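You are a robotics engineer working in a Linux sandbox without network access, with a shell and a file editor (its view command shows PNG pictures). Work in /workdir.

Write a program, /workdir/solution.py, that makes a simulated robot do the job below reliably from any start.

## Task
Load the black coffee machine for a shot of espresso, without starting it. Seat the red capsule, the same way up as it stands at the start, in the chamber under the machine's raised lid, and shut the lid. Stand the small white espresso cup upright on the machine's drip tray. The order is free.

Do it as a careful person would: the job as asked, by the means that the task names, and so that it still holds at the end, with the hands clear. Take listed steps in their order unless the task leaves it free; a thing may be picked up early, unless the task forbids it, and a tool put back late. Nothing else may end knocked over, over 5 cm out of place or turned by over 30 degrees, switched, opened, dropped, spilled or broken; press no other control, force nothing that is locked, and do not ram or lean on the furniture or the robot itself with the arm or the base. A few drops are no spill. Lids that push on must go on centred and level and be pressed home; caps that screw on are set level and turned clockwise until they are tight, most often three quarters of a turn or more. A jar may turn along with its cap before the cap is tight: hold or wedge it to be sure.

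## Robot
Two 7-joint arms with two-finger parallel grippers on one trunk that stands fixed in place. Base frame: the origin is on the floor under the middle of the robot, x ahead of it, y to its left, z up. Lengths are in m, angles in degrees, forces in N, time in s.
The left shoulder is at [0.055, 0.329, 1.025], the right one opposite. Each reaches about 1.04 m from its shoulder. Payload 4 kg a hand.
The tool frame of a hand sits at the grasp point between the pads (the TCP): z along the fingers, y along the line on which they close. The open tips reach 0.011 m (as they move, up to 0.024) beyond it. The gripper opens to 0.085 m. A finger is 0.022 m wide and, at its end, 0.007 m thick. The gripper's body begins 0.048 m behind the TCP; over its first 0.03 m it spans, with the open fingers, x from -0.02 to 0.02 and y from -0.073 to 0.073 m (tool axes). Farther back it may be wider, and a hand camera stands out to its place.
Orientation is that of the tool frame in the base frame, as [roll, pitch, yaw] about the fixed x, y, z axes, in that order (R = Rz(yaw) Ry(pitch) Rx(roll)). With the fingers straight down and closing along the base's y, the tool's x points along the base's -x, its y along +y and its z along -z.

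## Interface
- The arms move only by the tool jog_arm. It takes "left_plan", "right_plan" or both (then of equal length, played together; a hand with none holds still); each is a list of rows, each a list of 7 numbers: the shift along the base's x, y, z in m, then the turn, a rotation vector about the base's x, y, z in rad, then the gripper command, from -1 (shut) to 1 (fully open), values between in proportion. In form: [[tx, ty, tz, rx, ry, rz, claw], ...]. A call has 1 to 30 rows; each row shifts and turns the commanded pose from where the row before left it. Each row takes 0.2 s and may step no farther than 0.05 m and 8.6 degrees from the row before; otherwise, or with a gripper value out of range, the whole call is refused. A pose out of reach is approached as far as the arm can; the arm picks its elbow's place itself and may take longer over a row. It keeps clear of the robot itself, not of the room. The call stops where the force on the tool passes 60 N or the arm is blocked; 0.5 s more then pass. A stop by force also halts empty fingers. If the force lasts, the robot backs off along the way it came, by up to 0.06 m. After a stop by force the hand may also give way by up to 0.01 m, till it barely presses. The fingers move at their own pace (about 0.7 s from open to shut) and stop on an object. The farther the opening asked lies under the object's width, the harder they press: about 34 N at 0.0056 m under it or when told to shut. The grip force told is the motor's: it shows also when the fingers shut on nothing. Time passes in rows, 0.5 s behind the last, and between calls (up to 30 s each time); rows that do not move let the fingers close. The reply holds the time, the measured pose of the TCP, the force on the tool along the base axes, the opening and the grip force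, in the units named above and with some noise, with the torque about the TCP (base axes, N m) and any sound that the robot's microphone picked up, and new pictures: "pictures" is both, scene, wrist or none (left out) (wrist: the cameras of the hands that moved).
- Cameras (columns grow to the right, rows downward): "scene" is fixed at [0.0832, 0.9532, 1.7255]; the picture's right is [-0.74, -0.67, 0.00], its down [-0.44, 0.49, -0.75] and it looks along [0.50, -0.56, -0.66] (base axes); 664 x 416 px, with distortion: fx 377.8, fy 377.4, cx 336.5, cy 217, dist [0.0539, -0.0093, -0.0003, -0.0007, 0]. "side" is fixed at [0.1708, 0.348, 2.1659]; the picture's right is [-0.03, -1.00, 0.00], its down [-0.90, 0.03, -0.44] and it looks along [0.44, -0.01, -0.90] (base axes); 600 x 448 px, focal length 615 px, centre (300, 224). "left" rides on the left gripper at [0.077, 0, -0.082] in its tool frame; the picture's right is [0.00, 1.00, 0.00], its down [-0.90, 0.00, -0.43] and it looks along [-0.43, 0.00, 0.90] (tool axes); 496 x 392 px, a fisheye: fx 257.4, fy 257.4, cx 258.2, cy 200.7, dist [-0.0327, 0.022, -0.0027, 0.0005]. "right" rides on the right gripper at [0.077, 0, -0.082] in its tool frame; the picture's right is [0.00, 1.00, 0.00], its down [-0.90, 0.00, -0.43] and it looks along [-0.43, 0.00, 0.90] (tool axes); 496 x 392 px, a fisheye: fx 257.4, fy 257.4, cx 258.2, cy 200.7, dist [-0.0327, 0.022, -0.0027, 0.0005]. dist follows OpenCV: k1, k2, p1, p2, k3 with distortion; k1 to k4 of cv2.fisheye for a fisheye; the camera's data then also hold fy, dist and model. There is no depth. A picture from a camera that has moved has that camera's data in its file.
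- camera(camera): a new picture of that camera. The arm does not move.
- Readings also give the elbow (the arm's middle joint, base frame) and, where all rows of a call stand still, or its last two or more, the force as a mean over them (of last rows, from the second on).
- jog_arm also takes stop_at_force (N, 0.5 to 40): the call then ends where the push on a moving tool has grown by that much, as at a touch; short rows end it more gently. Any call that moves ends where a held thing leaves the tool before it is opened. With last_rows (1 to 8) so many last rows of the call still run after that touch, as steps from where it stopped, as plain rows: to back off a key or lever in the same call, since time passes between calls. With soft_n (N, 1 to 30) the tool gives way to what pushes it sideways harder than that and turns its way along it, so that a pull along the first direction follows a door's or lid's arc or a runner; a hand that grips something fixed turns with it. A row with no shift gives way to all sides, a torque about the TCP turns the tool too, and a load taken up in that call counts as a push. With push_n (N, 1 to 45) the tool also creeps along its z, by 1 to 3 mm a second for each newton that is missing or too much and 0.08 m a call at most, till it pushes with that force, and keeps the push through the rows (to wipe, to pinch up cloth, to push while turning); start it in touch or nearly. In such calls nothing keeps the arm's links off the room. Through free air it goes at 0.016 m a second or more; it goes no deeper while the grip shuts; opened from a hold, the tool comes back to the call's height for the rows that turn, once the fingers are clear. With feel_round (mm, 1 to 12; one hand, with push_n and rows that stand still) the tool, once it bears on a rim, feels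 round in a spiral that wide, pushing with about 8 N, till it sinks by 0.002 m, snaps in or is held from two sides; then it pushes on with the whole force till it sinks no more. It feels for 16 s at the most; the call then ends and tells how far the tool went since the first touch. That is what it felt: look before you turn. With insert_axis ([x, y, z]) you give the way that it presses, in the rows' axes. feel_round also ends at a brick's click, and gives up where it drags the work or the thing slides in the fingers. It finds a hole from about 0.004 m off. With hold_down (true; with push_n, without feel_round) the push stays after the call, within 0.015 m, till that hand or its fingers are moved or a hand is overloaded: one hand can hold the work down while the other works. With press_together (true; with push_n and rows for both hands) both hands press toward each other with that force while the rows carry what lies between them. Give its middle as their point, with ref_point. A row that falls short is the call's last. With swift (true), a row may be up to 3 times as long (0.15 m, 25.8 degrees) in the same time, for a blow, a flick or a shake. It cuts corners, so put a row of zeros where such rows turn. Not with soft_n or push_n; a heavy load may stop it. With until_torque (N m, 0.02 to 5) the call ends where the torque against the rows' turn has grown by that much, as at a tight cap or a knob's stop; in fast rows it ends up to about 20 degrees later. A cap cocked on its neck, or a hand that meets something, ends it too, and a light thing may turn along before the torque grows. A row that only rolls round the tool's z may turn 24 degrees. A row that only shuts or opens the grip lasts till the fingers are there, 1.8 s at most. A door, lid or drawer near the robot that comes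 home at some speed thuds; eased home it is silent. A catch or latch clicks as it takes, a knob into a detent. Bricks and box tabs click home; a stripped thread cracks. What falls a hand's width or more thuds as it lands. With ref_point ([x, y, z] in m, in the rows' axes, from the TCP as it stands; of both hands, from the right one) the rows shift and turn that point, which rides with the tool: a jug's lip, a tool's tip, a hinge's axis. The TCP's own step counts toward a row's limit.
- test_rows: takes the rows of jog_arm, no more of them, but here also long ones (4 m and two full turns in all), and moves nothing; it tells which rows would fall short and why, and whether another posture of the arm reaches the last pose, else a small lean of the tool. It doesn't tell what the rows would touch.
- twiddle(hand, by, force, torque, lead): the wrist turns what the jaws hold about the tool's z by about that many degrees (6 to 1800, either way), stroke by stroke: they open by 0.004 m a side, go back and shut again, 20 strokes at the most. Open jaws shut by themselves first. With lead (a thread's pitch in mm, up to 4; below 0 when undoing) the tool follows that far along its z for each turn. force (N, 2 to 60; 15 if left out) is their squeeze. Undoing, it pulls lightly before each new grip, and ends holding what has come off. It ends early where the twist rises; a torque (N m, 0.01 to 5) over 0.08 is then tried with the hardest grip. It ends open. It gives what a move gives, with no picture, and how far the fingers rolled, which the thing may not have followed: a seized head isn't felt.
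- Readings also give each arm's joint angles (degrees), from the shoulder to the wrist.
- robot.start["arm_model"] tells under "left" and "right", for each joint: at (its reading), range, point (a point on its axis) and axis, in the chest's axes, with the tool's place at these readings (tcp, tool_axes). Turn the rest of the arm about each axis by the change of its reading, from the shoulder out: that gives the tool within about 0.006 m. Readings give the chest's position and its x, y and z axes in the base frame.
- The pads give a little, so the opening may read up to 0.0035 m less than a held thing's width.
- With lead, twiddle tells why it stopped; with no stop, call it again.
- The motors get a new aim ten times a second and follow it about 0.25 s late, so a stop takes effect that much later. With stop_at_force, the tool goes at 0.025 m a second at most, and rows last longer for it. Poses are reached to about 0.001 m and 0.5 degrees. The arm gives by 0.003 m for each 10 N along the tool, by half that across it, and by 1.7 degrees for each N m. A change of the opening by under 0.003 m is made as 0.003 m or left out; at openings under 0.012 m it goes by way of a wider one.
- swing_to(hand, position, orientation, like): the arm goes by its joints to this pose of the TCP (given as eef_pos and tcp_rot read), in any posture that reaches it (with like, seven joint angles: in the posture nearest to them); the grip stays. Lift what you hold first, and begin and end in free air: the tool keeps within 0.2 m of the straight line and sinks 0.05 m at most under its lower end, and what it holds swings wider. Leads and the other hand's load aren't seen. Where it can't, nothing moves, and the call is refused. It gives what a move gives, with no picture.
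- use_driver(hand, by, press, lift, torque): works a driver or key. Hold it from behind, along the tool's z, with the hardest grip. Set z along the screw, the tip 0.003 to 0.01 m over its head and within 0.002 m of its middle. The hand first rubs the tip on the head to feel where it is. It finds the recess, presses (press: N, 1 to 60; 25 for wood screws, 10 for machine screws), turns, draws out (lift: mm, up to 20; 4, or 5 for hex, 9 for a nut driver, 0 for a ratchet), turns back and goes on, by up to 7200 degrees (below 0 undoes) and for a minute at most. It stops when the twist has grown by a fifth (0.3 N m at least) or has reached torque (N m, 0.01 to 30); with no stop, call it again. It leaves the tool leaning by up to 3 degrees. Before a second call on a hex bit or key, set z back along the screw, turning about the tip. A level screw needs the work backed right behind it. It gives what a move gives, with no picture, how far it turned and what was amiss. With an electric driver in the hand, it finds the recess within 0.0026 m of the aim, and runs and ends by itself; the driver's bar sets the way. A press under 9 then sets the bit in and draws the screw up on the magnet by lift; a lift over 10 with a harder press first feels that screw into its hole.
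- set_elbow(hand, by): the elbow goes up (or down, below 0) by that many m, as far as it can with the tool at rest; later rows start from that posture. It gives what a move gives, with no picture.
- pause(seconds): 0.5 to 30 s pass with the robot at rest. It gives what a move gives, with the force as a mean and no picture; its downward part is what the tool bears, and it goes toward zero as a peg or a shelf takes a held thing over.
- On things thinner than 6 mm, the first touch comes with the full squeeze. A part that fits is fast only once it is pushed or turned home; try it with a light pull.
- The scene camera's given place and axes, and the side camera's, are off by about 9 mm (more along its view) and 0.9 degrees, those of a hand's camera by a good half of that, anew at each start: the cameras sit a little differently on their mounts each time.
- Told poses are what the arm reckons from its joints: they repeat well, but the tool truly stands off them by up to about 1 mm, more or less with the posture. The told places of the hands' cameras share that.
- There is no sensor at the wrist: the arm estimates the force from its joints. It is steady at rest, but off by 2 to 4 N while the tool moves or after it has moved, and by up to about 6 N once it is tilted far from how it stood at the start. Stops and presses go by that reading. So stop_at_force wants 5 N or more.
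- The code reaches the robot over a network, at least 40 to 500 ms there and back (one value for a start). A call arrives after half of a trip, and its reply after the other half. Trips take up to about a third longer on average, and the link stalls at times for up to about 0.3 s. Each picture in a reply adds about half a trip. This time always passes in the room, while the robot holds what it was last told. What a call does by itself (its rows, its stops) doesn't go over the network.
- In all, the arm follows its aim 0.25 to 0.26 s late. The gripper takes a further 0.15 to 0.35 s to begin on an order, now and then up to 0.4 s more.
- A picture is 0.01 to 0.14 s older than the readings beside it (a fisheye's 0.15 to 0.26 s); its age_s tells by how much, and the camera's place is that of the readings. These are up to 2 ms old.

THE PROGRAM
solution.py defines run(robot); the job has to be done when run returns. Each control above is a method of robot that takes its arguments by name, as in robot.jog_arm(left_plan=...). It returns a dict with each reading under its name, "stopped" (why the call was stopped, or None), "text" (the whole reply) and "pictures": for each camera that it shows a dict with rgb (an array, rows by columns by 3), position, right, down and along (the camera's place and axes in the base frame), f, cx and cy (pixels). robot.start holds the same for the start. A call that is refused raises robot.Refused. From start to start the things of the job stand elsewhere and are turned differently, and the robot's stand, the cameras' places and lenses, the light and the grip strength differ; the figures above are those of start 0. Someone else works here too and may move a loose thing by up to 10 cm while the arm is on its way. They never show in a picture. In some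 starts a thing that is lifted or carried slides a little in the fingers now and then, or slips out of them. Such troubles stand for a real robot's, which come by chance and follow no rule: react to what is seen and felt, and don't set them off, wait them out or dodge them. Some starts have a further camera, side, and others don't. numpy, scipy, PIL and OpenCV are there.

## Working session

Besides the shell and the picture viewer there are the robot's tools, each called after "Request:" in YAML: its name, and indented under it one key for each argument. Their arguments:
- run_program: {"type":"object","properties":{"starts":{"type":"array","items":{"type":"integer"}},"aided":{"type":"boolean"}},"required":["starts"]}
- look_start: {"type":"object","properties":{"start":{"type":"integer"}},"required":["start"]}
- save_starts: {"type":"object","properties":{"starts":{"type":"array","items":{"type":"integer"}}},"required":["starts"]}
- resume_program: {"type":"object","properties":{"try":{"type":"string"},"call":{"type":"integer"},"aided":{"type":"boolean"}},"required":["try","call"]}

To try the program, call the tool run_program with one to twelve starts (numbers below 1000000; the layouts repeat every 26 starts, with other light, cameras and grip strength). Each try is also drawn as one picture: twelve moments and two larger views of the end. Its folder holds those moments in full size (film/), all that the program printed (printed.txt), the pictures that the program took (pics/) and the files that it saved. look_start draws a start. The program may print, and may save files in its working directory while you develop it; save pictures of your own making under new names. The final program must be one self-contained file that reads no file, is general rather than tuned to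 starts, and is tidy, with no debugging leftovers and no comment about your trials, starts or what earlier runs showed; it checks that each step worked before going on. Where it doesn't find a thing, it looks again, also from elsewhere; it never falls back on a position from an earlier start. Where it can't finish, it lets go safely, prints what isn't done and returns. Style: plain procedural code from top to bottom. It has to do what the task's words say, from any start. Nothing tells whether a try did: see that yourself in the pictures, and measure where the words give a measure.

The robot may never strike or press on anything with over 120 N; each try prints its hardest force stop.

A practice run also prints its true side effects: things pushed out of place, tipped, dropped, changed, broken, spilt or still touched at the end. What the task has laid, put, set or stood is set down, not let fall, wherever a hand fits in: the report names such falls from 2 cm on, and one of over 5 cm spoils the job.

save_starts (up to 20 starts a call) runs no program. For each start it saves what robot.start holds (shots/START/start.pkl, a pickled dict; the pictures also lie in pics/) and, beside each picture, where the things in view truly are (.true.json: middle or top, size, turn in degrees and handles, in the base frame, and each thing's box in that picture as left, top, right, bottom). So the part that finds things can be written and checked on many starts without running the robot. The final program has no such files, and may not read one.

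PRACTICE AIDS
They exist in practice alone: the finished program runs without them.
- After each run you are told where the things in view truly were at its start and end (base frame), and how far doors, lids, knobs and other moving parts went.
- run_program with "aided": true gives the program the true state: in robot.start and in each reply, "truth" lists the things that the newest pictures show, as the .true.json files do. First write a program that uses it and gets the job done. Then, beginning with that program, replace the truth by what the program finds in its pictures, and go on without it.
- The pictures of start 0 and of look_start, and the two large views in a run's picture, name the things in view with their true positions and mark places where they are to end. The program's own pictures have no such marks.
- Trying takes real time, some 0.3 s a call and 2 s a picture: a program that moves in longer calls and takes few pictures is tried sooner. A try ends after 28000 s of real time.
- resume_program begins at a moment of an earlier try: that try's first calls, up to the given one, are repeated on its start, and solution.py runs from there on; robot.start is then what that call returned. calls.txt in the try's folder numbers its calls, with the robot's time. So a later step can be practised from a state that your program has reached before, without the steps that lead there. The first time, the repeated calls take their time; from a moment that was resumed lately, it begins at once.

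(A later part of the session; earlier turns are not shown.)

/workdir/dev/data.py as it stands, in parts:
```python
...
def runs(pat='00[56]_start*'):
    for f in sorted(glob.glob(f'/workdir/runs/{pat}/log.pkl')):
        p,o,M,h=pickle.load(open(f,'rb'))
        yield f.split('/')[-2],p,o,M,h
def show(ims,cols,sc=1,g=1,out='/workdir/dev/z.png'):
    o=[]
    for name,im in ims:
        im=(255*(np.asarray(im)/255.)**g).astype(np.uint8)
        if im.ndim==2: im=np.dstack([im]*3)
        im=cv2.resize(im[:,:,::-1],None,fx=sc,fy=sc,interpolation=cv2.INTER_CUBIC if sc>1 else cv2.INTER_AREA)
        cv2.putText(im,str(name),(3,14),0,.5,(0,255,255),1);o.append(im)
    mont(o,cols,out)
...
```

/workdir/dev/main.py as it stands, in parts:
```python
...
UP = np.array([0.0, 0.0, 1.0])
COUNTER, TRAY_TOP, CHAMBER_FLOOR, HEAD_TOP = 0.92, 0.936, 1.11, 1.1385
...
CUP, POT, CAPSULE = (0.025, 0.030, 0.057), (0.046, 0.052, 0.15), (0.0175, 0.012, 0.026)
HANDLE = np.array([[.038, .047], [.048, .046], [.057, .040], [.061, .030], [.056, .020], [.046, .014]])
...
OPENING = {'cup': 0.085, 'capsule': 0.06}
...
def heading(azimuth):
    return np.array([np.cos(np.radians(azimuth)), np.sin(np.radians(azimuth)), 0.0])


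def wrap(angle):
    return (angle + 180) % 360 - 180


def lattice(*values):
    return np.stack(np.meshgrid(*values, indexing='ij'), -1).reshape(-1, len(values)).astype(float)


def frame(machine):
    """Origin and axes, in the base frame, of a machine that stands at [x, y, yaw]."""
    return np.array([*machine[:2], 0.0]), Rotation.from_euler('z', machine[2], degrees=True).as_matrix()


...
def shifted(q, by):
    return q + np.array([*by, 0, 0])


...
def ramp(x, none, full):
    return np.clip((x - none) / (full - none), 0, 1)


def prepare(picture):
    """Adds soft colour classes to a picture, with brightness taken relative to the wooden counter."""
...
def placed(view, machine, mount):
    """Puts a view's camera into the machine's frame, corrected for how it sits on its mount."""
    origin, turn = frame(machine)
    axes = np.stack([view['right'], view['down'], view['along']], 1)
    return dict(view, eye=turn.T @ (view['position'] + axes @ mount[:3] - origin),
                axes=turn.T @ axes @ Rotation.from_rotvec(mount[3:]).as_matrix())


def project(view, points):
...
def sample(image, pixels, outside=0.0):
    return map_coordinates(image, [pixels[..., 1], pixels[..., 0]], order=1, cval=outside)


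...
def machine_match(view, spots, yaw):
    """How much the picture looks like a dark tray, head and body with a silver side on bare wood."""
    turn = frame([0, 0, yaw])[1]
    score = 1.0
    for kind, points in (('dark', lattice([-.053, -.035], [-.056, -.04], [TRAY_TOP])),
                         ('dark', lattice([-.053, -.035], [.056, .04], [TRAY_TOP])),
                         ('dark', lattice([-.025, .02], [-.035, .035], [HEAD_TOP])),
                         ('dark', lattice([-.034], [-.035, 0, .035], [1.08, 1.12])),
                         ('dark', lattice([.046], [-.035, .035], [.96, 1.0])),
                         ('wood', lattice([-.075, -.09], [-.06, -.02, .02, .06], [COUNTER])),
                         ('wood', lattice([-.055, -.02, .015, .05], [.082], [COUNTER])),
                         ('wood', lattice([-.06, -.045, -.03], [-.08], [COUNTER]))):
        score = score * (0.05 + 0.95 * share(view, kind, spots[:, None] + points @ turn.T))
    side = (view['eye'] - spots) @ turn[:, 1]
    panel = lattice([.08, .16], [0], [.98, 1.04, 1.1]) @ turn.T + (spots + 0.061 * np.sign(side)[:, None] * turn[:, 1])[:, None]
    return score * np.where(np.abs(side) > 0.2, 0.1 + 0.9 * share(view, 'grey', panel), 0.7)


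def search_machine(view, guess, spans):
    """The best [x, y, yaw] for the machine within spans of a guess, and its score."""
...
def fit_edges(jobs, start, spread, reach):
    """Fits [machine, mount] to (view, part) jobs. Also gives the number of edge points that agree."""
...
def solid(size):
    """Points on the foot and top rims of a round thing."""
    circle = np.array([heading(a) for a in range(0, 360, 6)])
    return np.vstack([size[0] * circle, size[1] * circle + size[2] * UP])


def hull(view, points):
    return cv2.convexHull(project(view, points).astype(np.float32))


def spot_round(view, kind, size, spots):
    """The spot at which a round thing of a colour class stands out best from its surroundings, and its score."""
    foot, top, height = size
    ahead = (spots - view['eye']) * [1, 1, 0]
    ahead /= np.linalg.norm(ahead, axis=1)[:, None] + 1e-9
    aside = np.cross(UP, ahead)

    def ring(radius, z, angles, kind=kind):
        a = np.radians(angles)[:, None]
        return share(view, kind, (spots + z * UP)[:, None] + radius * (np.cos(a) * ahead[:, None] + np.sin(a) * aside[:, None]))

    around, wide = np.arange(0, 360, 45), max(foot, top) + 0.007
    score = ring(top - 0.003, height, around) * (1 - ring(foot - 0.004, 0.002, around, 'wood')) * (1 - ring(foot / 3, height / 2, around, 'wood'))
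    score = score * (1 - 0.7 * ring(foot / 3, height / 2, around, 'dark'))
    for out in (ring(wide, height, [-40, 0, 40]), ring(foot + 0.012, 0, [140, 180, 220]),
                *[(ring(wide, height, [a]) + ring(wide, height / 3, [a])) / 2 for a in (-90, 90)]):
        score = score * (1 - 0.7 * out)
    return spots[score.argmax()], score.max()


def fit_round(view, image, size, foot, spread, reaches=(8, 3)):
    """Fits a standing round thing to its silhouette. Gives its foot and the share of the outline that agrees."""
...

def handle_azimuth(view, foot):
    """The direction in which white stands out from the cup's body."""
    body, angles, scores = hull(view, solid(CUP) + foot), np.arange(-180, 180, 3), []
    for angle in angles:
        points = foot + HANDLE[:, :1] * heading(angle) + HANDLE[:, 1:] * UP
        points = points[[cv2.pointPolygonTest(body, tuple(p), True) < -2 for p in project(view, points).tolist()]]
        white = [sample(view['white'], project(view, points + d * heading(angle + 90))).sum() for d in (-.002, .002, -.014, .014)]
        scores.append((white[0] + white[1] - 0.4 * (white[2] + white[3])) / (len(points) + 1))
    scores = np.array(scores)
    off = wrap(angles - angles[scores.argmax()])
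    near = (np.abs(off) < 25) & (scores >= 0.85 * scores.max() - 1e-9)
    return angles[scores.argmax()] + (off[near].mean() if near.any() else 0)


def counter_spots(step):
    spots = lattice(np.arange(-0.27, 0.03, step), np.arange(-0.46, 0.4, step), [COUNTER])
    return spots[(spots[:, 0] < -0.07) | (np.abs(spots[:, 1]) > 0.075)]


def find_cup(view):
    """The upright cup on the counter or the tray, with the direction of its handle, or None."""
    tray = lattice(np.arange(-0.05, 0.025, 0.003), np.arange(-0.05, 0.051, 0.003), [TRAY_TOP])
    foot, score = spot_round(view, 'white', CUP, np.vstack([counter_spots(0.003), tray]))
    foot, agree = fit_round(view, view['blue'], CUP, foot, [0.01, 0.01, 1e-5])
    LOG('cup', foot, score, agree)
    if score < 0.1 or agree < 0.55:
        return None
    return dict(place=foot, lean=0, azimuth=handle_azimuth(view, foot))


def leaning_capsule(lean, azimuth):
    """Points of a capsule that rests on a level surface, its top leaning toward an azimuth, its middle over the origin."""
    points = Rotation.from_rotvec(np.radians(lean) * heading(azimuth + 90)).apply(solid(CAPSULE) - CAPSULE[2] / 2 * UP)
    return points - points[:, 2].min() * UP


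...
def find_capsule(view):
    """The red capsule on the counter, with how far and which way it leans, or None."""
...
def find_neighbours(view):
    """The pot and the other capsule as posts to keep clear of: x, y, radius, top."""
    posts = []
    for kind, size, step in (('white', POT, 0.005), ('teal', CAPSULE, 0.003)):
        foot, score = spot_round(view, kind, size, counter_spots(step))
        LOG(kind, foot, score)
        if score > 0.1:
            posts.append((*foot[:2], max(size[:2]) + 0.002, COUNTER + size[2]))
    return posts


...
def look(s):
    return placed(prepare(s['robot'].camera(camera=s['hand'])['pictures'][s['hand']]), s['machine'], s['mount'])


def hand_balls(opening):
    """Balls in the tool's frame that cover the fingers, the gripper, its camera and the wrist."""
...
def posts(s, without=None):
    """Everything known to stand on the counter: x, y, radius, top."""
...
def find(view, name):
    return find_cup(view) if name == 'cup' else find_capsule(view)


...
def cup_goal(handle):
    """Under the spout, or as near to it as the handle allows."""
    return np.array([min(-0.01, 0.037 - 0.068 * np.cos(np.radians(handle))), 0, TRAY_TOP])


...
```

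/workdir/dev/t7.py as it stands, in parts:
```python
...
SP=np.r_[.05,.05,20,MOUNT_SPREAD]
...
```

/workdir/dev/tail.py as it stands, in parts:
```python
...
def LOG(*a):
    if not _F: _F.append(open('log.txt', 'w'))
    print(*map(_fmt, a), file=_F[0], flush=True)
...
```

```bash
cd /workdir; sed -n 700,1100p dev/main.py; cat dev/tail.py dev/build.sh dev/t7.py dev/t8.py dev/data.py
```

```text
    set_down(s, goal)
    grip(s, OPENING[name])
    move(s, [shifted(here(s), 0.06 * UP)], 0.012)


def bring(s, name, plan, finish):
    """One try at taking a thing to its place, or to a spot from which it can be taken there."""
    job = pick_up(s, name, plan)
    if job is None:
        return False
    if not (move(s, job['carry'], 0.018) and holding(s)):
        let_go(s, name, job)
    elif job['last']:
        return finish(s, job)
    else:
        release(s, name, job['goal'])
    return False


# ---------------------------------------------------------------- step 2: the cup

def cup_grasp(foot, azimuth, tilt):
    return pose(foot - 0.003 * heading(azimuth) + 0.055 * UP, azimuth, tilt)


def cup_goal(handle):
    """Under the spout, or as near to it as the handle allows."""
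    return np.array([min(-0.01, 0.037 - 0.068 * np.cos(np.radians(handle))), 0, TRAY_TOP])


def cup_on_tray(cup):
    return bool(cup) and cup['place'][2] > TRAY_TOP - 0.003 and np.linalg.norm(cup['place'] - cup_goal(cup['azimuth'])) < 0.012


def plan_cup(s):
    """The fingers go round the body with the handle before or behind them. A steep grip serves to move the cup into the open."""
    foot, handle = s['cup']['place'], s['cup']['azimuth']
    direct, staged = [], []
    for twist in (-45, -35, -20, 0, 20, 35, 45, 150, 160, 170, 180, -170, -160, -150):
        azimuth = wrap(handle - twist)
        entry = float(np.clip(np.sign(twist) * 48 - twist, -12, 12)) if abs(twist) < 90 else 0.0
        goal = cup_grasp(cup_goal(entry + twist), entry, CUP_TILT)
        if abs(azimuth) < 100:
            direct.append((60 * (abs(twist) < 30), cup_grasp(foot, azimuth, CUP_TILT), [shifted(goal, [-0.11, 0, 0.015]), shifted(goal, [-0.11, 0, 0.015]), goal], True))
        for spot in free_spots(s, 'cup') if abs(twist) < 90 and abs(azimuth) < 130 else []:
            goal = cup_grasp(spot, np.sign(twist + 1) * 40 - twist, 25)
            staged.append((0, cup_grasp(foot, azimuth, 25), [shifted(goal, 0.04 * UP), shifted(goal, 0.01 * UP), goal], False))
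    return first_workable(s, 'cup', direct) or first_workable(s, 'cup', staged)


def stand_cup(s, job):
    """From in front of the tray: sees how the cup sits in the fingers, stands it on the tray and checks."""
    view, before, azimuth = look(s), here(s), job['goal'][3]
    expected = before[:3] - cup_grasp(np.zeros(3), azimuth, CUP_TILT)[:3]
    foot, agree = fit_round(view, view['blue'], CUP, expected, [0.01, 0.01, 0.01], (16, 6, 3))
    LOG('held cup', foot - expected, agree)
    goal = shifted(job['goal'], expected - foot)
    if not (agree > 0.35 and np.linalg.norm(foot - expected) < 0.015 and move(s, [shifted(goal, [-0.09, 0, 0.014]), shifted(goal, 0.012 * UP)], 0.005, stop_at_force=10)
            and holding(s) and set_down(s, goal)):
        move(s, [before], 0.012)
        let_go(s, 'cup', job)
        return False
    grip(s, 0.078)
    move(s, [shifted(here(s), 0.012 * UP - 0.03 * heading(azimuth)), shifted(before, 0.03 * UP)], 0.012)
    s['cup'] = find_cup(look(s))
    return cup_on_tray(s['cup'])


# ---------------------------------------------------------------- step 3: the capsule

def capsule_grasp(foot, azimuth):
    return tip_pose(foot + 0.008 * heading(azimuth) + 0.012 * UP, azimuth, CAPSULE_TILT)


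def flange_grasp(flange, azimuth, tilt):
    """The pose in which the pads, near their tips, lie on either side of the flange."""
    return pose(np.r_[flange[:2], max(flange[2], COUNTER + 0.019)] - 0.015 * hand_axes(azimuth, tilt)[:, 2], azimuth, tilt)


def plan_capsule(s):
    """A standing capsule goes to the chamber. One that has fallen over or is hemmed in is first stood in the open."""
    place, lean, towards = (s['capsule'][key] for key in ('place', 'lean', 'azimuth'))
    front, direct, staged = s['front'], [], []
    if lean == 0:
        goal = capsule_grasp((HEAD_TOP - 0.0105) * UP, front)
        ending = [shifted(goal, z * UP - back * heading(front)) for back, z in ((0.13, -0.1), (0.13, 0.025), (0.06, 0.025), (0, 0))]
        direct = [(0, capsule_grasp(place, azimuth), ending, True) for azimuth in range(-90, 91, 10)]
    flange = place + leaning_capsule(lean, towards)[:60].mean(0)
    if lean == LYING:
        turns = [(towards, -22, 58), (wrap(towards + 180), 58, -22)]
    else:
        turns = [(azimuth, *tilts) for azimuth in range(-90, 91, 30) for tilts in (((-22, 58), (58, -22)) if lean else ((0, 0), (25, 25)))]
    for azimuth, tilt, final_tilt in turns:
        for spot in free_spots(s, 'capsule'):
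            goal = flange_grasp(spot, front, final_tilt)
            staged.append((0, flange_grasp(flange, azimuth, tilt), [shifted(goal, 0.05 * UP), shifted(goal, 0.01 * UP), goal], False))
    return first_workable(s, 'capsule', direct) or first_workable(s, 'capsule', staged)


def held_capsule(s, view):
    """The capsule's foot as seen from the TCP, or None if it no longer sits well in the fingers."""
    q = here(s)
    expected = q[:3] - capsule_grasp(np.zeros(3), q[3])[:3]
    foot, agree = fit_round(view, view['redness'], CAPSULE, expected, [0.005, 0.003, 1e-5], (12, 4, 3))
    LOG('held capsule', foot - expected, agree)
    return foot - q[:3] if holding(s) and agree > 0.3 and np.linalg.norm(foot - expected) < 0.007 else None


def lower_into_chamber(s, goal):
    """Centres the capsule over the mouth by sight and lowers it till the fingertips are just over the head."""
    view = look(s)
    fit, agree = fit_edges([(view, 'mouth')], np.r_[s['machine'], s['mount']], np.r_[0.005, 0.005, 1e-3, np.full(6, 1e-6)], 8)
    LOG('mouth', fit[:3] - s['machine'], agree)
    if agree >= 20:
        s['machine'] = fit[:3]
    offset = held_capsule(s, placed(view, s['machine'], s['mount']))
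    for nudge in ([0, 0], [0, 0], [0.002, 0], [-0.002, 0], [0, 0.002], [0, -0.002]):
        if offset is None or not move(s, [np.r_[-offset[:2], goal[2] + 0.021, goal[3:]]], 0.01):
            return False
        offset = held_capsule(s, look(s))
        if offset is None:
            return False
        aim = np.r_[nudge - offset[:2], goal[2:]]
        move(s, [shifted(aim, 0.017 * UP), aim], 0.002, stop_at_force=6)
        if here(s)[2] < goal[2] + 0.003:
            return holding(s)
    return False


def seat_capsule(s, job):
    """From in front of the chamber: puts the capsule in, lets go and checks."""
    before = here(s)
    if not lower_into_chamber(s, job['goal']):
        move(s, [np.r_[here(s)[:2], before[2:]], *job['carry'][:-4:-1]], 0.015)
        let_go(s, 'capsule', job)
        return False
    grip(s, 0.045)
    move(s, [shifted(here(s), 0.015 * UP), shifted(before, -0.02 * heading(before[3]))], 0.012)
    return capsule_seated(look(s))


def capsule_in_chamber(s):
    """Looks into the chamber from two sides."""
    for turn in (-15, 10):
        if travel(s, pose(1.19 * UP - 0.1 * heading(s['front'] + turn), s['front'] + turn, 57)) and capsule_seated(look(s)):
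            return True
    return False


# ---------------------------------------------------------------- step 4: the lid

def lid_pose(s, angle):
    """The shut fingertips on the lid's tab, with the lid at an angle."""
    return tip_pose(HINGE + 0.109 * np.array([-np.cos(np.radians(angle)), 0, np.sin(np.radians(angle))]), s['front'], LID_TILT)


def feel_lid(s):
    """Touches the tab from above. Gives how far it stands over its height when latched."""
    latched = shifted(lid_pose(s, 0), (SHUT_TAB_TOP - HINGE[2]) * UP)
    move(s, [shifted(latched, 0.014 * UP)], 0.005, stop_at_force=12)
    move(s, [shifted(latched, -0.015 * UP)], 0.002, stop_at_force=8)
    LOG('lid', here(s)[2] - latched[2], s['click'])
    return here(s)[2] - latched[2]


def press_lid(s):
    """Presses ever harder till the catch clicks, then takes the whole push back."""
    pushes = 0
    while pushes < 18 and not s['click'] and s['reading'][s['hand'] + '_ft_force'][2] < 51:
        pushes += 1
        if not jog(s, [[0, 0, -0.002, 0, 0, 0]] * 2 + [np.zeros(6)] * 2):
            pushes = 0
            break
    jog(s, [[0, 0, 0.004, 0, 0, 0]] * (pushes + 3) + [np.zeros(6)])


def shut_lid(s):
    grip(s, 0)
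    above = [tip_pose([x, 0, 1.275], s['front'], LID_TILT) for x in (-0.07, 0.034)]
    arc = [lid_pose(s, angle) for angle in range(75, 9, -5)]
    if not (move(s, above[:1], 0.02) and move(s, above[1:], 0.015)):
        return False
    s['click'] = False
    move(s, arc, 0.007)
    height = feel_lid(s)
    for _ in range(3):
        if height > 0.009 or (height < 0.002 and s['click']):
            break
        clicked, s['click'] = s['click'], False
        press_lid(s)
        s['click'] |= clicked
        height = feel_lid(s)
    move(s, [shifted(here(s), 0.03 * UP), pose([-0.15, 0, 1.21], s['front'], 60)], 0.015)
    return height < 0.002 or (s['click'] and height < 0.0035)


# ---------------------------------------------------------------- the job

def run(robot):
    wrists = {hand: robot.start['arm_model'][hand] for hand in ('left', 'right')}
    s = dict(robot=robot, reading=robot.start, hand=None, opening=OPENING['cup'], click=False, neighbours=[], cup=None, capsule=None,
             azimuth={hand: 180 * np.sign(arm['at'][6] * arm['axis'][6][2]) for hand, arm in wrists.items()})
    if not find_machine(s):
        print('Not done: the coffee machine was not found, and nothing was moved.')
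        return
    stood = seated = False
    for _ in range(2):
        for _ in range(3):
            if not stood and survey(s, 'cup'):
                stood = cup_on_tray(s['cup']) or bring(s, 'cup', plan_cup, stand_cup)
        for _ in range(4):
            if seated:
                break
            if not survey(s, 'capsule'):
                seated = capsule_in_chamber(s)
                break
            seated = bring(s, 'capsule', plan_capsule, seat_capsule)
    shut = seated and shut_lid(s)
    stood = survey(s, 'cup') and cup_on_tray(s['cup'])
    left = [text for done, text in ((stood, 'the cup does not stand on the tray'), (seated, 'the capsule is not seated'),
                                    (shut, 'the lid is not shut')) if not done]
    print('Not done: ' + '; '.join(left) + '.' if left else 'Done: cup on the tray, capsule seated, lid shut.')


# ---- development logging
import pickle
np.set_printoptions(suppress=True, linewidth=250)
_F = []
def _fmt(x):
    if isinstance(x, np.ndarray): return str(np.round(x, 4).tolist()).replace(' ', '')
    if isinstance(x, (float, np.floating)): return str(round(float(x), 4))
    if isinstance(x, dict): return '{' + ' '.join(f'{k}={_fmt(v)}' for k, v in x.items()) + '}'
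    if isinstance(x, (list, tuple)): return '(' + ' '.join(map(_fmt, x)) + ')'
    return str(x)
def LOG(*a):
    if not _F: _F.append(open('log.txt', 'w'))
    print(*map(_fmt, a), file=_F[0], flush=True)
_move, _grip, _look, _reach = move, grip, look, reachable
_pics = []
def move(s, path, *a, **k):
    ok = _move(s, path, *a, **k); r = s['reading']; h = s['hand']
    LOG('  move', ok, np.round(path[-1], 3), 'err', np.round((here(s) - path[-1]) * [1e3, 1e3, 1e3, 1, 1], 1), str(r['stopped'] or '')[15:70], np.array(r[h + '_joint angles']).astype(int), r[h + '_ft_force'], r[h + '_finger_gap'], r['time_s'], r.get('heard') or '')
    return ok
def grip(s, o):
    _grip(s, o); r = s['reading']; LOG('  grip', o, r[s['hand'] + '_finger_gap'], r[s['hand'] + '_finger_force'], r.get('heard') or '')
def reachable(s, path):
    ok = _reach(s, path)
    if not ok: LOG('  unreachable', path[-1])
    return ok
def look(s):
    import sys
    r = s['robot'].camera(camera=s['hand']); pic = r['pictures'][s['hand']]
    o, M = frame(s['machine']); out = []
    for t in r.get('truth', []):
        if t['name'] in ('coffee capsule', 'espresso cup', 'capsule chamber'):
            p = M.T @ (np.array(t.get('centre', t.get('top'))) - o)
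            if t['name'] == 'espresso cup': p = p - .0195 * heading(t['yaw'] - s['machine'][2]) - [0, 0, .029]
            if t['name'] == 'coffee capsule':
                p = p - [0, 0, .013]
                if np.linalg.norm(p[:2] - [-.176, -.06]) < .01: continue
            out.append((t['name'].split()[1], p, round(wrap(t['yaw'] - s['machine'][2])), t.get('tilt')))
    tag = sys._getframe(1).f_code.co_name
    LOG('  look', len(_pics), tag, *out)
    _pics.append(dict(tag=tag, pic=pic, machine=s['machine'], mount=s['mount'], truth=out, here=here(s), hand=s['hand'], reading={k: v for k, v in s['reading'].items() if k not in ('pictures', 'truth')}))
    return placed(prepare(pic), s['machine'], s['mount'])
_run = run
def run(robot):
    try: _run(robot)
    finally: pickle.dump(_pics, open('pics.pkl', 'wb'))
#!/bin/bash
cd /workdir
if [ "$1" = final ]; then grep -v '^ *LOG(' dev/main.py > solution.py; else cat dev/main.py dev/tail.py $@ > solution.py; fi
python3 -m py_compile solution.py && wc -l solution.py
import main as vv
from main import *
from data import *
np.set_printoptions(suppress=True,precision=1,linewidth=200)
def in_tool(view, rig): return dict(view, position=rig[0], right=rig[1][:, 0], down=rig[1][:, 1], along=rig[1][:, 2])
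SP=np.r_[.05,.05,20,MOUNT_SPREAD]
R=[]
for n,p,o,M,h in runs():
    xs=[x for x in p if x['tag'] in('survey','machine')];V=[prepare(x['pic']) for x in xs]
    jobs=[(v,q) for v in V for q in('mouth','tray')]+[(in_tool(v,getrig([x],h)),q) for v,x in zip(V,xs) for q in('left pad','right pad')]
    R.append((n,jobs,true_machine(o,M),M))
if __name__=='__main__':
  for it in range(2):
    F=[fit_edges(jobs,np.r_[tr,np.zeros(6)],SP,16)[0] for n,jobs,tr,M in R]
    cam=lambda v,q,x:placed(v,np.zeros(3) if 'pad' in q else x[:3],x[3:])
    S=[]
    for x,(n,jobs,tr,M) in zip(F,R):
        S.append([])
        for v,q in jobs:
            w=cam(v,q,x);P,at,nn=measure(w,q,3);A=outline(w,q)[:,0]
            S[-1].append((v,q,[np.linalg.norm(A-a,axis=1).argmin() for a in P],at,nn))
    D0=vv.D.copy()
    def res(z):
        vv.D=z[:6];o=[(z[:6]-D0)/.003]
        for i,r in enumerate(R):
            x=z[8+9*i:17+9*i]
            for v,q,idx,at,nn in S[i]:
                w=cam(v,q,x);m=((project(w,outline(w,q)[idx,0])-at)*nn).sum(1)/.7
                o.append(.7*np.sign(m)*np.sqrt(np.log1p(m*m)))
            o+=[1.5*x[3:]/MOUNT_SPREAD,1.5*(x[:3]-r[2]-[*(r[3][:2,:2]@z[6:8]),0])/[.0008,.0008,.2]]
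        return np.concatenate(o)
    z=least_squares(res,np.r_[D0,0,0,np.concatenate(F)],x_scale=np.r_[[.001]*8,np.tile(np.r_[.01,.01,1,MOUNT_SPREAD],len(F))],max_nfev=8).x
    vv.D=z[:6];print(np.round(z[:8],4).tolist())
  keep={}
  for n,jobs,tr,M in R:
    x,c=fit_edges(jobs,np.r_[tr+[.008,-.008,5],np.zeros(6)],SP,16);keep[n]=x
    print(n,np.r_[1000*M.T[:2,:2]@(x[:3]-tr)[:2],(x[:3]-tr)[2]],x[3:6]*1000,np.degrees(x[6:]),c)
  pickle.dump(keep,open('fits.pkl','wb'))
import main as vv
from t7 import *
L=[]
vv.LOG=lambda *a:L.append(a)
import collections,time
E=collections.defaultdict(list)
for (n,jobs,tr,M),(_,p,o,_,h) in zip(R,runs()):
    x,c=fit_edges(jobs,np.r_[tr+[.008,-.008,5],np.zeros(6)],SP,16)
    oo,MM=frame(x[:3])
    for q in p:
        v=placed(prepare(q['pic']),x[:3],x[3:]);tag=q['tag'];T=q['T']
        red=MM.T@(np.array(T['red']['centre'])-oo)-[0,0,.013]
        t=T['espresso cup'];hd=wrap(t['yaw']-x[2]);cup=MM.T@(np.array(t['centre'])-oo)-.0195*heading(hd)-[0,0,.029]
        r=q['reading'];tcp=MM.T@(np.array(r[h+'_eef_pos'])-oo)
        if tag in('survey','cup_hover','cup_at','cup_done','end'):
            sp=counter_spots(.004) if tag not in('cup_done','end') else lattice(np.arange(-.05,.03,.003),np.arange(-.05,.05,.003),[TRAY_TOP])
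            L.clear();c=find_cup(v);c=c and (c["place"],c["azimuth"])
            E['cup '+tag].append([*(1000*(c[0]-cup)[:2]),wrap(c[1]-hd),100*L[-1][2],100*L[-1][3]] if c else [np.nan]*5)
        if tag=='survey':
            L.clear();P=find_neighbours(v)
            E['posts'].append([*(1000*(L[0][1][:2]-[-.021,-.134])),100*L[0][2],*(1000*(L[1][1][:2]-[-.176,-.06])),100*L[1][2]])
        if tag in('survey','cap_hover','cap_at'):
            L.clear();c=find_capsule(v);c=c and (c["place"],c["lean"])
            E['red '+tag].append([*(1000*(c[0]-red)[:2]),c[1],*(100*np.array(L[-1][2])),100*L[-1][3]] if c else [np.nan]*6)
        if n=='006_start3': continue
        if tag=='cup_held':
            f,a=fit_round(v,v['blue'],CUP,tcp+[.003,0,-.055],[.01,.01,.01],(12,3))
            E['cup held'].append([*(1000*(f-cup)),100*a])
        if tag in('cap_held','cap_pre','cap_over'):
            f,a=fit_round(v,v['redness'],CAPSULE,tcp+[.004,.001,-.0338],[.005,.005,1e-5],(8,3))
            E[tag].append([*(1000*(f-red)),100*a])
        if tag=='cap_pre':
            y,c=fit_edges([(v,'mouth')],x,np.r_[.005,.005,1e-3,[1e-6]*6],8)
            E['mouth'].append([*(1000*M.T[:2,:2]@(x[:2]-tr[:2])),*(1000*M.T[:2,:2]@(y[:2]-tr[:2])),c, *(1000*M.T[:2,:2]@(y[:2]-tr[:2])-1000*(f-red)[:2])])
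        if tag in('cap_done',):
            L.clear();capsule_seated(v);E['seated'].append([100*L[-1][1]])
for k,e in E.items():
    e=np.array(e,float);print(k,len(e),'nan',np.isnan(e[:,0]).sum(),'mean',np.nanmean(e,0),'min',np.nanmin(e,0),'max',np.nanmax(e,0))
import pickle,glob,numpy as np,cv2,sys
sys.path.insert(0,'/workdir/dev')
from mont import mont
def runs(pat='00[56]_start*'):
    for f in sorted(glob.glob(f'/workdir/runs/{pat}/log.pkl')):
        p,o,M,h=pickle.load(open(f,'rb'))
        yield f.split('/')[-2],p,o,M,h
def show(ims,cols,sc=1,g=1,out='/workdir/dev/z.png'):
    o=[]
    for name,im in ims:
        im=(255*(np.asarray(im)/255.)**g).astype(np.uint8)
        if im.ndim==2: im=np.dstack([im]*3)
        im=cv2.resize(im[:,:,::-1],None,fx=sc,fy=sc,interpolation=cv2.INTER_CUBIC if sc>1 else cv2.INTER_AREA)
        cv2.putText(im,str(name),(3,14),0,.5,(0,255,255),1);o.append(im)
    mont(o,cols,out)
from scipy.spatial.transform import Rotation
def getrig(p,h):
    o=[]
    for x in p[:3]:
        r=x['reading'];R=Rotation.from_euler('xyz',r[h+'_tcp_rot'],degrees=True).as_matrix();c=x['pic']
        o.append(np.c_[R.T@(c['position']-np.array(r[h+'_eef_pos'])),R.T@np.stack([c['right'],c['down'],c['along']],1)])
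    o=np.mean(o,0);return o[:,0],o[:,1:]
def true_machine(o,M): return np.array([*o[:2],np.degrees(np.arctan2(M[1,0],M[0,0]))])
```

```bash
cd /workdir/dev; cat > t11.py <<'E'
import main as vv
from t7 import *
L=[]
vv.LOG=lambda *a:L.append(a)
ims=[]
for (n,jobs,tr,M),(_,p,o,_,h) in zip(R,runs()):
    x,c=fit_edges(jobs,np.r_[tr+[.008,-.008,5],np.zeros(6)],SP,16)
    oo,MM=frame(x[:3])
    for q in p:
        tag=q['tag'];T=q['T']
        if tag not in('cup_hover','cup_at'): continue
        v=placed(prepare(q['pic']),x[:3],x[3:])
        t=T['espresso cup'];hd=wrap(t['yaw']-x[2]);cup=MM.T@(np.array(t['centre'])-oo)-.0195*heading(hd)-[0,0,.029]
        L.clear();c=find_cup(v)
        f,a=fit_round(v,v['blue'],CUP,cup+[.003,.002,0],[.01,.01,1e-5])
        print(n,tag,1000*(L[-1][1]-cup),round(L[-1][2],2),round(L[-1][3],2),'| from near',1000*(f-cup),round(a,2),round(wrap(handle_azimuth(v,f)-hd)))
        im=q['pic']['rgb'].copy()
        cv2.polylines(im,[hull(v,solid(CUP)+L[-1][1]).astype(np.int32)],True,(0,255,0) if c else (255,0,0),1)
        ims.append((n[4:]+tag,im))
show(ims,5,.7)
E
time python3 t11.py
```

```text
005_start4 cup_hover [2.3 0.2 0. ] 0.4 0.98 | from near [2.3 0.2 0. ] 0.98 1
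005_start4 cup_at [2.3 0.1 0. ] 0.37 0.98 | from near [2.3 0.1 0. ] 0.98 1
005_start5 cup_hover [34.1 27.   0. ] 0.23 0.12 | from near [1.7 1.7 0. ] 0.94 0
005_start5 cup_at [-64.4 119.8  -0. ] 0.19 0.02 | from near [1.8 2.  0. ] 0.96 0
006_start1 cup_hover [-104.1  156.3    0. ] 0.29 0.04 | from near [2.8 1.2 0. ] 0.96 1
006_start1 cup_at [-89.  109.4   0. ] 0.24 0.02 | from near [3.1 1.3 0. ] 0.92 1
006_start10 cup_hover [ 0.5 -0.9  0. ] 0.64 0.96 | from near [ 0.5 -0.8  0. ] 0.96 0
006_start10 cup_at [ 0.2 -1.   0. ] 0.26 0.88 | from near [ 0.2 -0.8  0. ] 0.85 3
006_start12 cup_hover [ 1.6 -0.9  0. ] 0.25 0.88 | from near [ 1.6 -0.9  0. ] 0.9 -82
006_start12 cup_at [ 1.6 -0.5  0. ] 0.16 0.9 | from near [ 1.6 -0.5  0. ] 0.9 1
006_start15 cup_hover [43.  -1.4  0. ] 0.29 0.15 | from near [ 1.8 -0.7  0. ] 1.0 1
006_start15 cup_at [44.3 97.4  0. ] 0.14 0.17 | from near [ 1.9 -0.7  0. ] 0.96 2
006_start24 cup_hover [2. 0. 0.] 0.28 1.0 | from near [2. 0. 0.] 1.0 0
006_start24 cup_at [ 17.5 -25.2   0. ] 0.17 0.06 | from near [ 2.1 -0.   0. ] 0.92 0
006_start3 cup_hover [ 0.2 -0.1  0. ] 0.96 0.88 | from near [ 0.2 -0.1  0. ] 0.88 0
006_start3 cup_at [0.1 0.5 0. ] 0.78 0.9 | from near [0.1 0.5 0. ] 0.9 1
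006_start7 cup_hover [ 1.7 -0.2  0. ] 0.32 0.96 | from near [ 1.7 -0.2  0. ] 0.96 -1
006_start7 cup_at [ 1.9 -0.3  0. ] 0.2 0.98 | from near [ 1.9 -0.3  0. ] 0.98 -1
006_start8 cup_hover [ 43.9 -95.6   0. ] 0.21 0.17 | from near [-0.   0.8  0. ] 0.9 2
006_start8 cup_at [ 18.4 -19.    0. ] 0.16 0.06 | from near [0.4 1.4 0. ] 0.94 -2
real	0m6.415s
user	0m6.171s
sys	0m0.440s
```

View /workdir/dev/z.png

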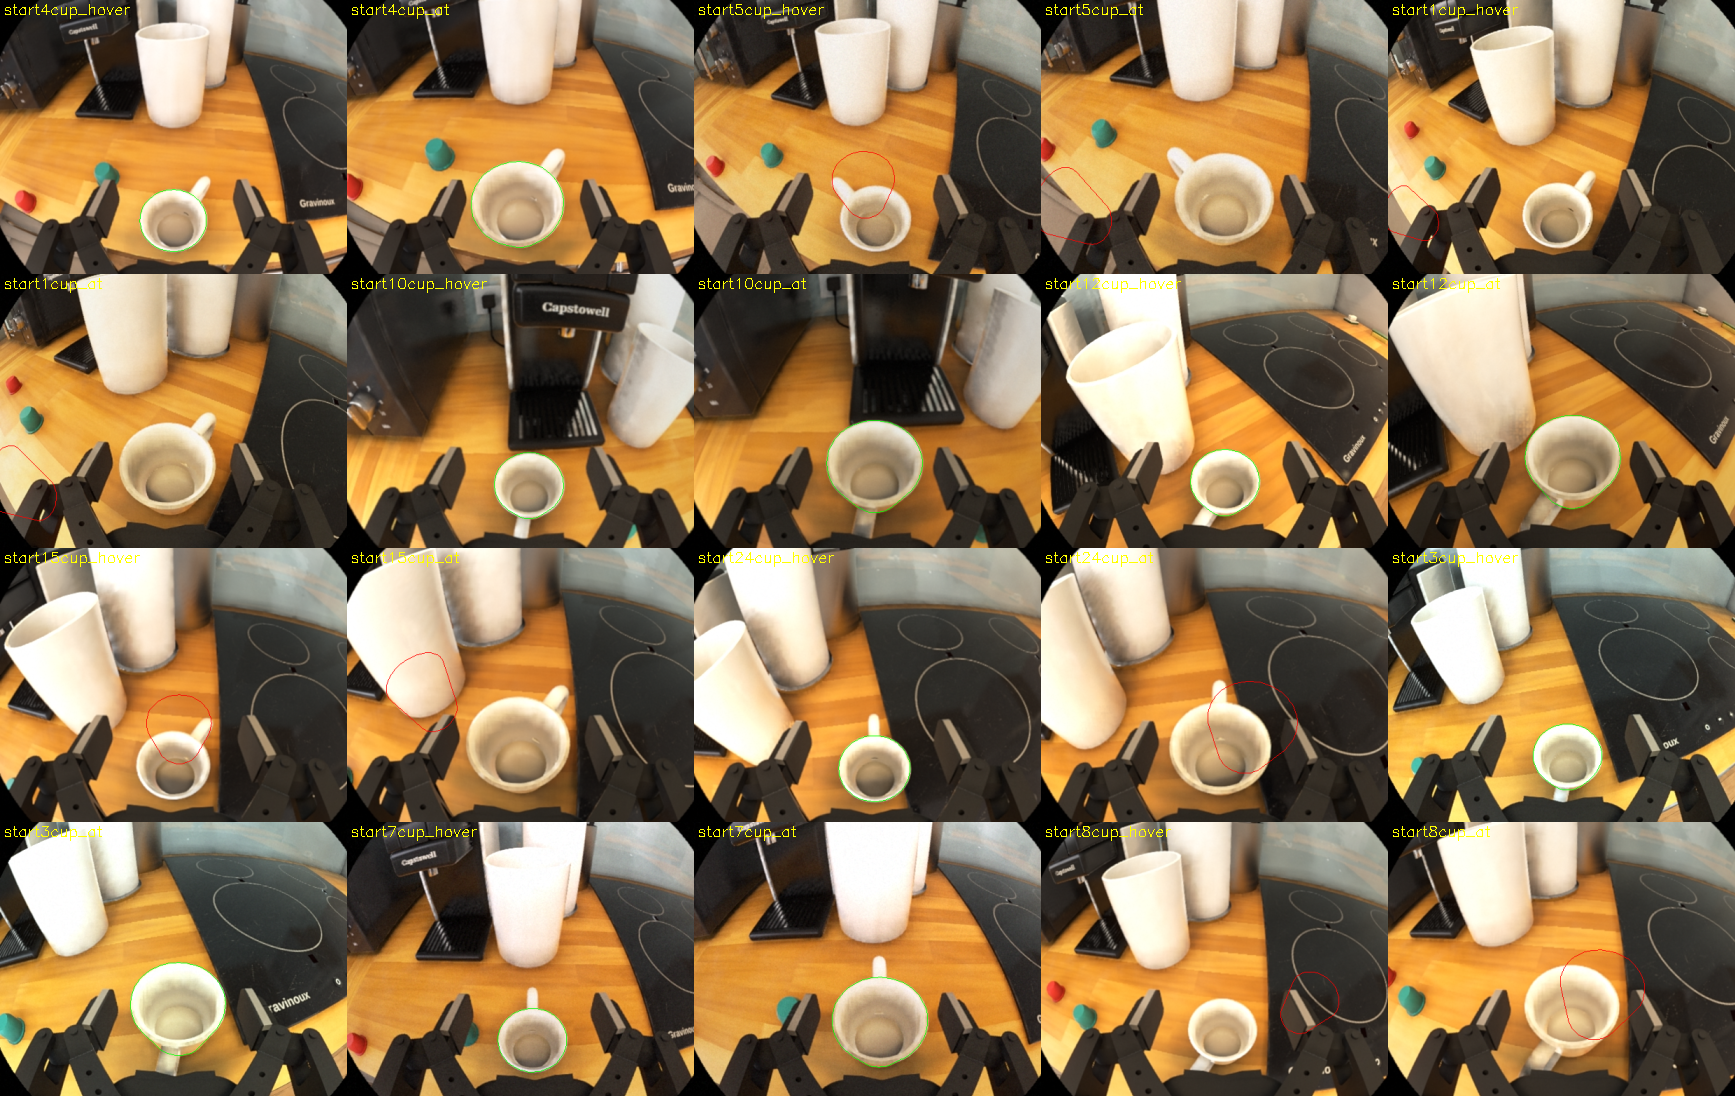

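```bash
cd /workdir/dev; python3 - <<'E'
import re
t=open('main.py').read()
def rep(a,b,n=1):
    global t
    assert t.count(a)>=1,a
    t=t.replace(a,b)
rep('''def spot_round(view, kind, size, spots):
    """The spot at which a round thing of a colour class stands out best from its surroundings, and its score."""''','''def round_score(view, kind, size, spots):
    """How well a round thing of a colour class would stand out from its surroundings at each spot."""''')
rep('''    score = ring(top - 0.003, height, around) * (1 - ring(foot - 0.004, 0.002, around, 'wood')) * (1 - ring(foot / 3, height / 2, around, 'wood'))
    score = score * (1 - 0.7 * ring(foot / 3, height / 2, around, 'dark'))
''','''    score = ring(top - 0.003, height, around) ** 2
    for inside in (ring(foot - 0.004, 0.002, around, 'wood'), *[ring(foot / 3, height / 2, around, k) for k in ('wood', 'dark')]):
        score = score * (1 - 0.4 * inside)
''')
rep('''    return spots[score.argmax()], score.max()


def fit_round''','''    return score


def fit_round''')
a=t.index('def handle_azimuth');b=t.index('def counter_spots')
t=t[:a]+'''def handle_azimuth(view, foot, last):
    """The direction in which a white strip stands out from the cup's body; in doubt, the one last seen."""
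    body, angles, scores = hull(view, solid(CUP) + foot), np.arange(-180, 180, 3), []
    for angle in angles:
        points = foot + HANDLE[:, :1] * heading(angle) + HANDLE[:, 1:] * UP
        points = points[[cv2.pointPolygonTest(body, tuple(p), True) < -2 for p in project(view, points).tolist()]]
        white = [sample(view['white'], project(view, points + d * heading(angle + 90))).sum() for d in (-.002, .002, -.014, .014)]
        scores.append((white[0] + white[1] - 0.7 * (white[2] + white[3])) / (len(points) + 1))
    scores = np.array(scores) + 0.01
    if last is not None:
        scores += 0.3 * ramp(np.abs(wrap(angles - last)), 40, 10)
    off = wrap(angles - angles[scores.argmax()])
    return wrap(angles[scores.argmax()] + off[(np.abs(off) < 25) & (scores >= 0.85 * scores.max())].mean())


'''+t[b:]
a=t.index('def find_cup');b=t.index('def leaning_capsule')
t=t[:a]+'''def find_cup(view, last=None):
    """The upright cup on the counter or the tray, with the direction of its handle, or None."""
    spots = np.vstack([counter_spots(0.003), lattice(np.arange(-0.05, 0.025, 0.003), np.arange(-0.05, 0.051, 0.003), [TRAY_TOP])])
    score, guesses = round_score(view, 'white', CUP, spots), [last['place']] if last else []
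    for _ in range(4):
        guesses.append(spots[score.argmax()])
        score = score * (np.linalg.norm(spots - guesses[-1], axis=1) > 0.02)
    foot, agree = max((fit_round(view, view['blue'], CUP, guess, [0.01, 0.01, 1e-5]) for guess in guesses), key=lambda fit: fit[1])
    LOG('cup', foot, agree)
    if agree < 0.55:
        return None
    unmoved = last and np.linalg.norm(foot - last['place']) < 0.006
    return dict(place=foot, lean=0, azimuth=handle_azimuth(view, foot, last['azimuth'] if unmoved else None))


'''+t[b:]
rep('''        foot, score = spot_round(view, kind, size, counter_spots(step))
        LOG(kind, foot, score)
        if score > 0.1:
            posts.append((*foot[:2], max(size[:2]) + 0.002, COUNTER + size[2]))''','''        spots = counter_spots(step)
        score = round_score(view, kind, size, spots)
        LOG(kind, spots[score.argmax()], score.max())
        if score.max() > 0.1:
            posts.append((*spots[score.argmax(), :2], max(size[:2]) + 0.002, COUNTER + size[2]))''')
open('main.py','w').write(t)
t=open('t8.py').read()
rep("100*L[-1][2],100*L[-1][3]] if c else [np.nan]*5)","100*L[-1][2]] if c else [np.nan]*4)")
open('t8.py','w').write(t)
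E
time python3 t8.py
```

```text
cup survey 10 nan 0 mean [ 2.8 -1.2 -0.3 93.3] min [ 0.5 -4.3 -2.4 72.9] max [  4.5   0.7   1.5 100. ]
posts 10 nan 0 mean [ 1.5 -1.5 52.9 -1.6 -1.  98. ] min [ 1.  -6.  48.1 -4.  -1.  94.2] max [  6.   -1.   53.9  -1.   -1.  100. ]
red survey 10 nan 0 mean [ 0.5 -1.2  0.  96.9 85.3 88.5] min [-0.5 -4.1  0.  93.  82.  84. ] max [ 1.4  0.2  0.  99.  88.  95.3]
cup cup_hover 10 nan 0 mean [ 1.4  0.1  0.  94.6] min [-0.  -0.9 -3.7 87.5] max [  2.8   1.7   2.1 100. ]
cup cup_at 10 nan 0 mean [ 1.5  0.3  0.5 93.1] min [ 0.1 -1.  -2.4 87.5] max [ 3.1  1.9  2.6 97.9]
cup held 27 nan 0 mean [ 3.2 -0.1 -2.5 73.6] min [ 0.3 -2.2 -4.9 45.8] max [ 5.8  3.6  1.1 85.4]
cup cup_done 10 nan 0 mean [ 2.5 -0.2  0.2 94. ] min [ 0.1 -1.8 -2.  85.4] max [  3.7   1.2   2.1 100. ]
red cap_hover 10 nan 0 mean [  0.9   0.2   0.  101.2  77.6  84.2] min [  0.1  -0.9   0.  100.   75.   83.6] max [  1.5   1.8   0.  102.   79.   84.7]
red cap_at 10 nan 0 mean [  0.7  -0.    0.  101.4  74.3  84.4] min [  0.1  -0.7   0.  101.   73.   83.8] max [  1.4   1.3   0.  102.   77.   85. ]
cap_held 9 nan 0 mean [ 0.6 -0.3  0.4 55.3] min [-0.1 -0.8 -0.2 41.7] max [ 1.9  0.7  0.9 68.8]
cap_pre 9 nan 0 mean [ 0.6 -0.5  0.5 66.4] min [ 0.1 -1.  -0.6 50. ] max [ 1.5  0.   3.3 77.1]
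mouth 9 nan 0 mean [ 0.  -0.4  0.2 -0.5 28.8 -0.4 -0. ] min [-1.  -1.9 -0.4 -1.6 26.  -1.6 -1.4] max [ 1.1  0.9  1.1  0.4 32.   0.2  1.4]
cap_over 9 nan 0 mean [ 0.1 -0.3  0.4 65. ] min [-0.6 -1.2 -1.2 47.9] max [ 1.1  0.5  3.5 81.2]
seated 9 nan 0 mean [90.9] min [87.7] max [93.8]
cup end 10 nan 0 mean [ 3.1 -0.  -0.8 85.2] min [ 1.6 -1.3 -7.4 72.9] max [ 4.7  1.3  7.8 95.8]
real	0m15.883s
user	0m15.326s
sys	0m0.768s
```

```bash
cd /workdir/dev; for c in "0.023, 0.030, 0.057" "0.0235, 0.030, 0.0585" "0.022, 0.030, 0.058"; do echo $c; sed "s/^L=\[\]/L=[];CUP=vv.CUP=($c)/" t8.py > t12.py; python3 t12.py | grep '^cup'; done
```

```text
0.023, 0.030, 0.057
cup survey 10 nan 0 mean [ 2.  -0.6 -1.3 92.9] min [-0.2 -3.2 -3.  70.8] max [  3.3   0.4   1.1 100. ]
cup cup_hover 10 nan 0 mean [ 1.3  0.1 -7.9 97.3] min [ -0.2  -0.9 -83.2  93.8] max [  2.6   1.7   2.1 100. ]
cup cup_at 10 nan 0 mean [ 1.5  0.3  0.5 85. ] min [ 0.1 -0.7 -2.4 70.8] max [ 3.1  1.9  3.  97.9]
cup held 27 nan 0 mean [ 2.8  0.1 -2.3 73.4] min [-1.2 -2.2 -4.9 39.6] max [ 5.7  3.6  1.8 95.8]
cup cup_done 10 nan 0 mean [ 1.3 -0.3  0.4 82.9] min [-0.8 -1.7 -2.  70.8] max [ 2.3  1.1  5.1 91.7]
cup end 10 nan 0 mean [ 2.4 -0.  -1.7 75. ] min [ 0.6 -1.4 -7.4 64.6] max [ 3.9  1.3  2.  87.5]
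0.0235, 0.030, 0.0585
cup survey 10 nan 0 mean [ 1.8 -0.4 -1.5 93.3] min [-0.6 -3.1 -3.4 72.9] max [  3.2   1.1   1.1 100. ]
cup cup_hover 10 nan 0 mean [ 1.   0.1 -7.9 94.2] min [ -0.8  -0.8 -83.2  89.6] max [ 2.4  1.8  2.1 95.8]
cup cup_at 10 nan 0 mean [ 0.9  0.3  0.2 91.7] min [-1.  -0.9 -3.9 83.3] max [ 2.6  1.8  2.6 97.9]
cup held 27 nan 0 mean [ 2.9  0.1 -3.8 73.1] min [-0.9 -2.2 -6.4 39.6] max [ 5.8  3.6  0.3 91.7]
cup cup_done 10 nan 0 mean [ 0.3 -0.2  0.9 91.9] min [-2.  -1.7 -2.  79.2] max [  1.5   1.3   5.1 100. ]
cup end 10 nan 0 mean [ 0.9 -0.  15.9 83.8] min [-0.5 -1.2 -7.4 72.9] max [  2.6   1.3 175.1  93.8]
0.022, 0.030, 0.058
cup survey 10 nan 0 mean [ 1.4 -0.2 -1.6 93.1] min [-1.  -2.5 -3.4 72.9] max [  2.6   1.    1.1 100. ]
cup cup_hover 10 nan 0 mean [ 1.1  0.1 -7.9 97.3] min [ -0.6  -0.8 -83.2  93.8] max [  2.5   1.8   2.1 100. ]
cup cup_at 10 nan 0 mean [ 1.1  0.3  0.2 88.3] min [-0.5 -0.8 -3.9 81.2] max [ 2.8  1.9  2.6 97.9]
cup held 27 nan 0 mean [ 2.8  0.1 -3.1 74.9] min [-0.9 -2.2 -5.8 41.7] max [ 5.6  3.6  0.8 97.9]
cup cup_done 10 nan 0 mean [ 0.2 -0.2  0.2 77.3] min [-2.  -1.8 -2.3 66.7] max [ 1.3  1.2  5.1 83.3]
cup end 10 nan 0 mean [ 1.2 -0.  16.3 69.6] min [-0.6 -1.2 -7.4 56.2] max [  2.7   1.3 172.6  83.3]
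```

```bash
cd /workdir/dev; cat > ed.py <<'E'
class Ed:
    def __init__(s,f='/workdir/dev/main.py'): s.f=f; s.t=open(f).read()
    def rep(s,a,b):
        assert s.t.count(a)>=1,a
        s.t=s.t.replace(a,b)
    def block(s,a,b,new):
        i=s.t.index(a);j=s.t.index(b,i+1);s.t=s.t[:i]+new+s.t[j:]
    def save(s): open(s.f,'w').write(s.t)
E
python3 - <<'E'
from ed import Ed
e=Ed()
e.rep("white[0] + white[1] - 0.7 * (white[2] + white[3]))","sum(white[:2]) - 0.3 * sum(white[2:]) - max(white[2:]))")
e.rep('''def find(view, name):
    return find_cup(view) if name == 'cup' else find_capsule(view)
''','''def look_for(s, name):
    return find_cup(look(s), s['cup']) if name == 'cup' else find_capsule(look(s))
''')
e.rep('''        view = look(s)
        if i == 0:
            s.update(neighbours=find_neighbours(view), cup=find_cup(view), capsule=find_capsule(view))
        else:
            s[name] = find(view, name)''','''        if i == 0:
            view = look(s)
            s.update(neighbours=find_neighbours(view), cup=find_cup(view, s['cup']), capsule=find_capsule(view))
        else:
            s[name] = look_for(s, name)''')
e.rep("find(look(s), name)","look_for(s, name)")
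e.rep('''hand_balls(OPENING[name]) * [1, 1, 1, 1], [p for p in others])
        if room > -0.001:''','''hand_balls(OPENING[name]), others)
        if room > 0.003:''')
e.rep("[shifted(goal, [-0.11, 0, 0.015]), shifted(goal, [-0.11, 0, 0.015]), goal], True))","[shifted(goal, [-0.11, 0, 0.015]), goal], True))")
e.rep("(-45, -35, -20, 0, 20, 35, 45, 150","(-45, -35, -20, -10, 10, 20, 35, 45, 150")
e.rep("np.sign(twist + 1) * 40","np.sign(twist) * 40")
e.rep("np.linalg.norm(cup['place'] - cup_goal(cup['azimuth'])) < 0.012","-0.032 < cup['place'][0] < 0.01 and abs(cup['place'][1]) < 0.015")
e.rep("s['cup'] = find_cup(look(s))\n    return cup_on_tray","s['cup'] = find_cup(look(s))\n    return cup_on_tray")
e.save()
E
cat lg.sh; ./build.sh
```

```text
#!/bin/bash
sed -E 's/ +/ /g; s/\[ /[/g; s/ \]/]/g; s/([0-9])0*e\+00/\1/g' "$@" | grep -v '^right_\|^left_\|^chest\|^time_s\|^right joints\|^left joints'
975 solution.py
```

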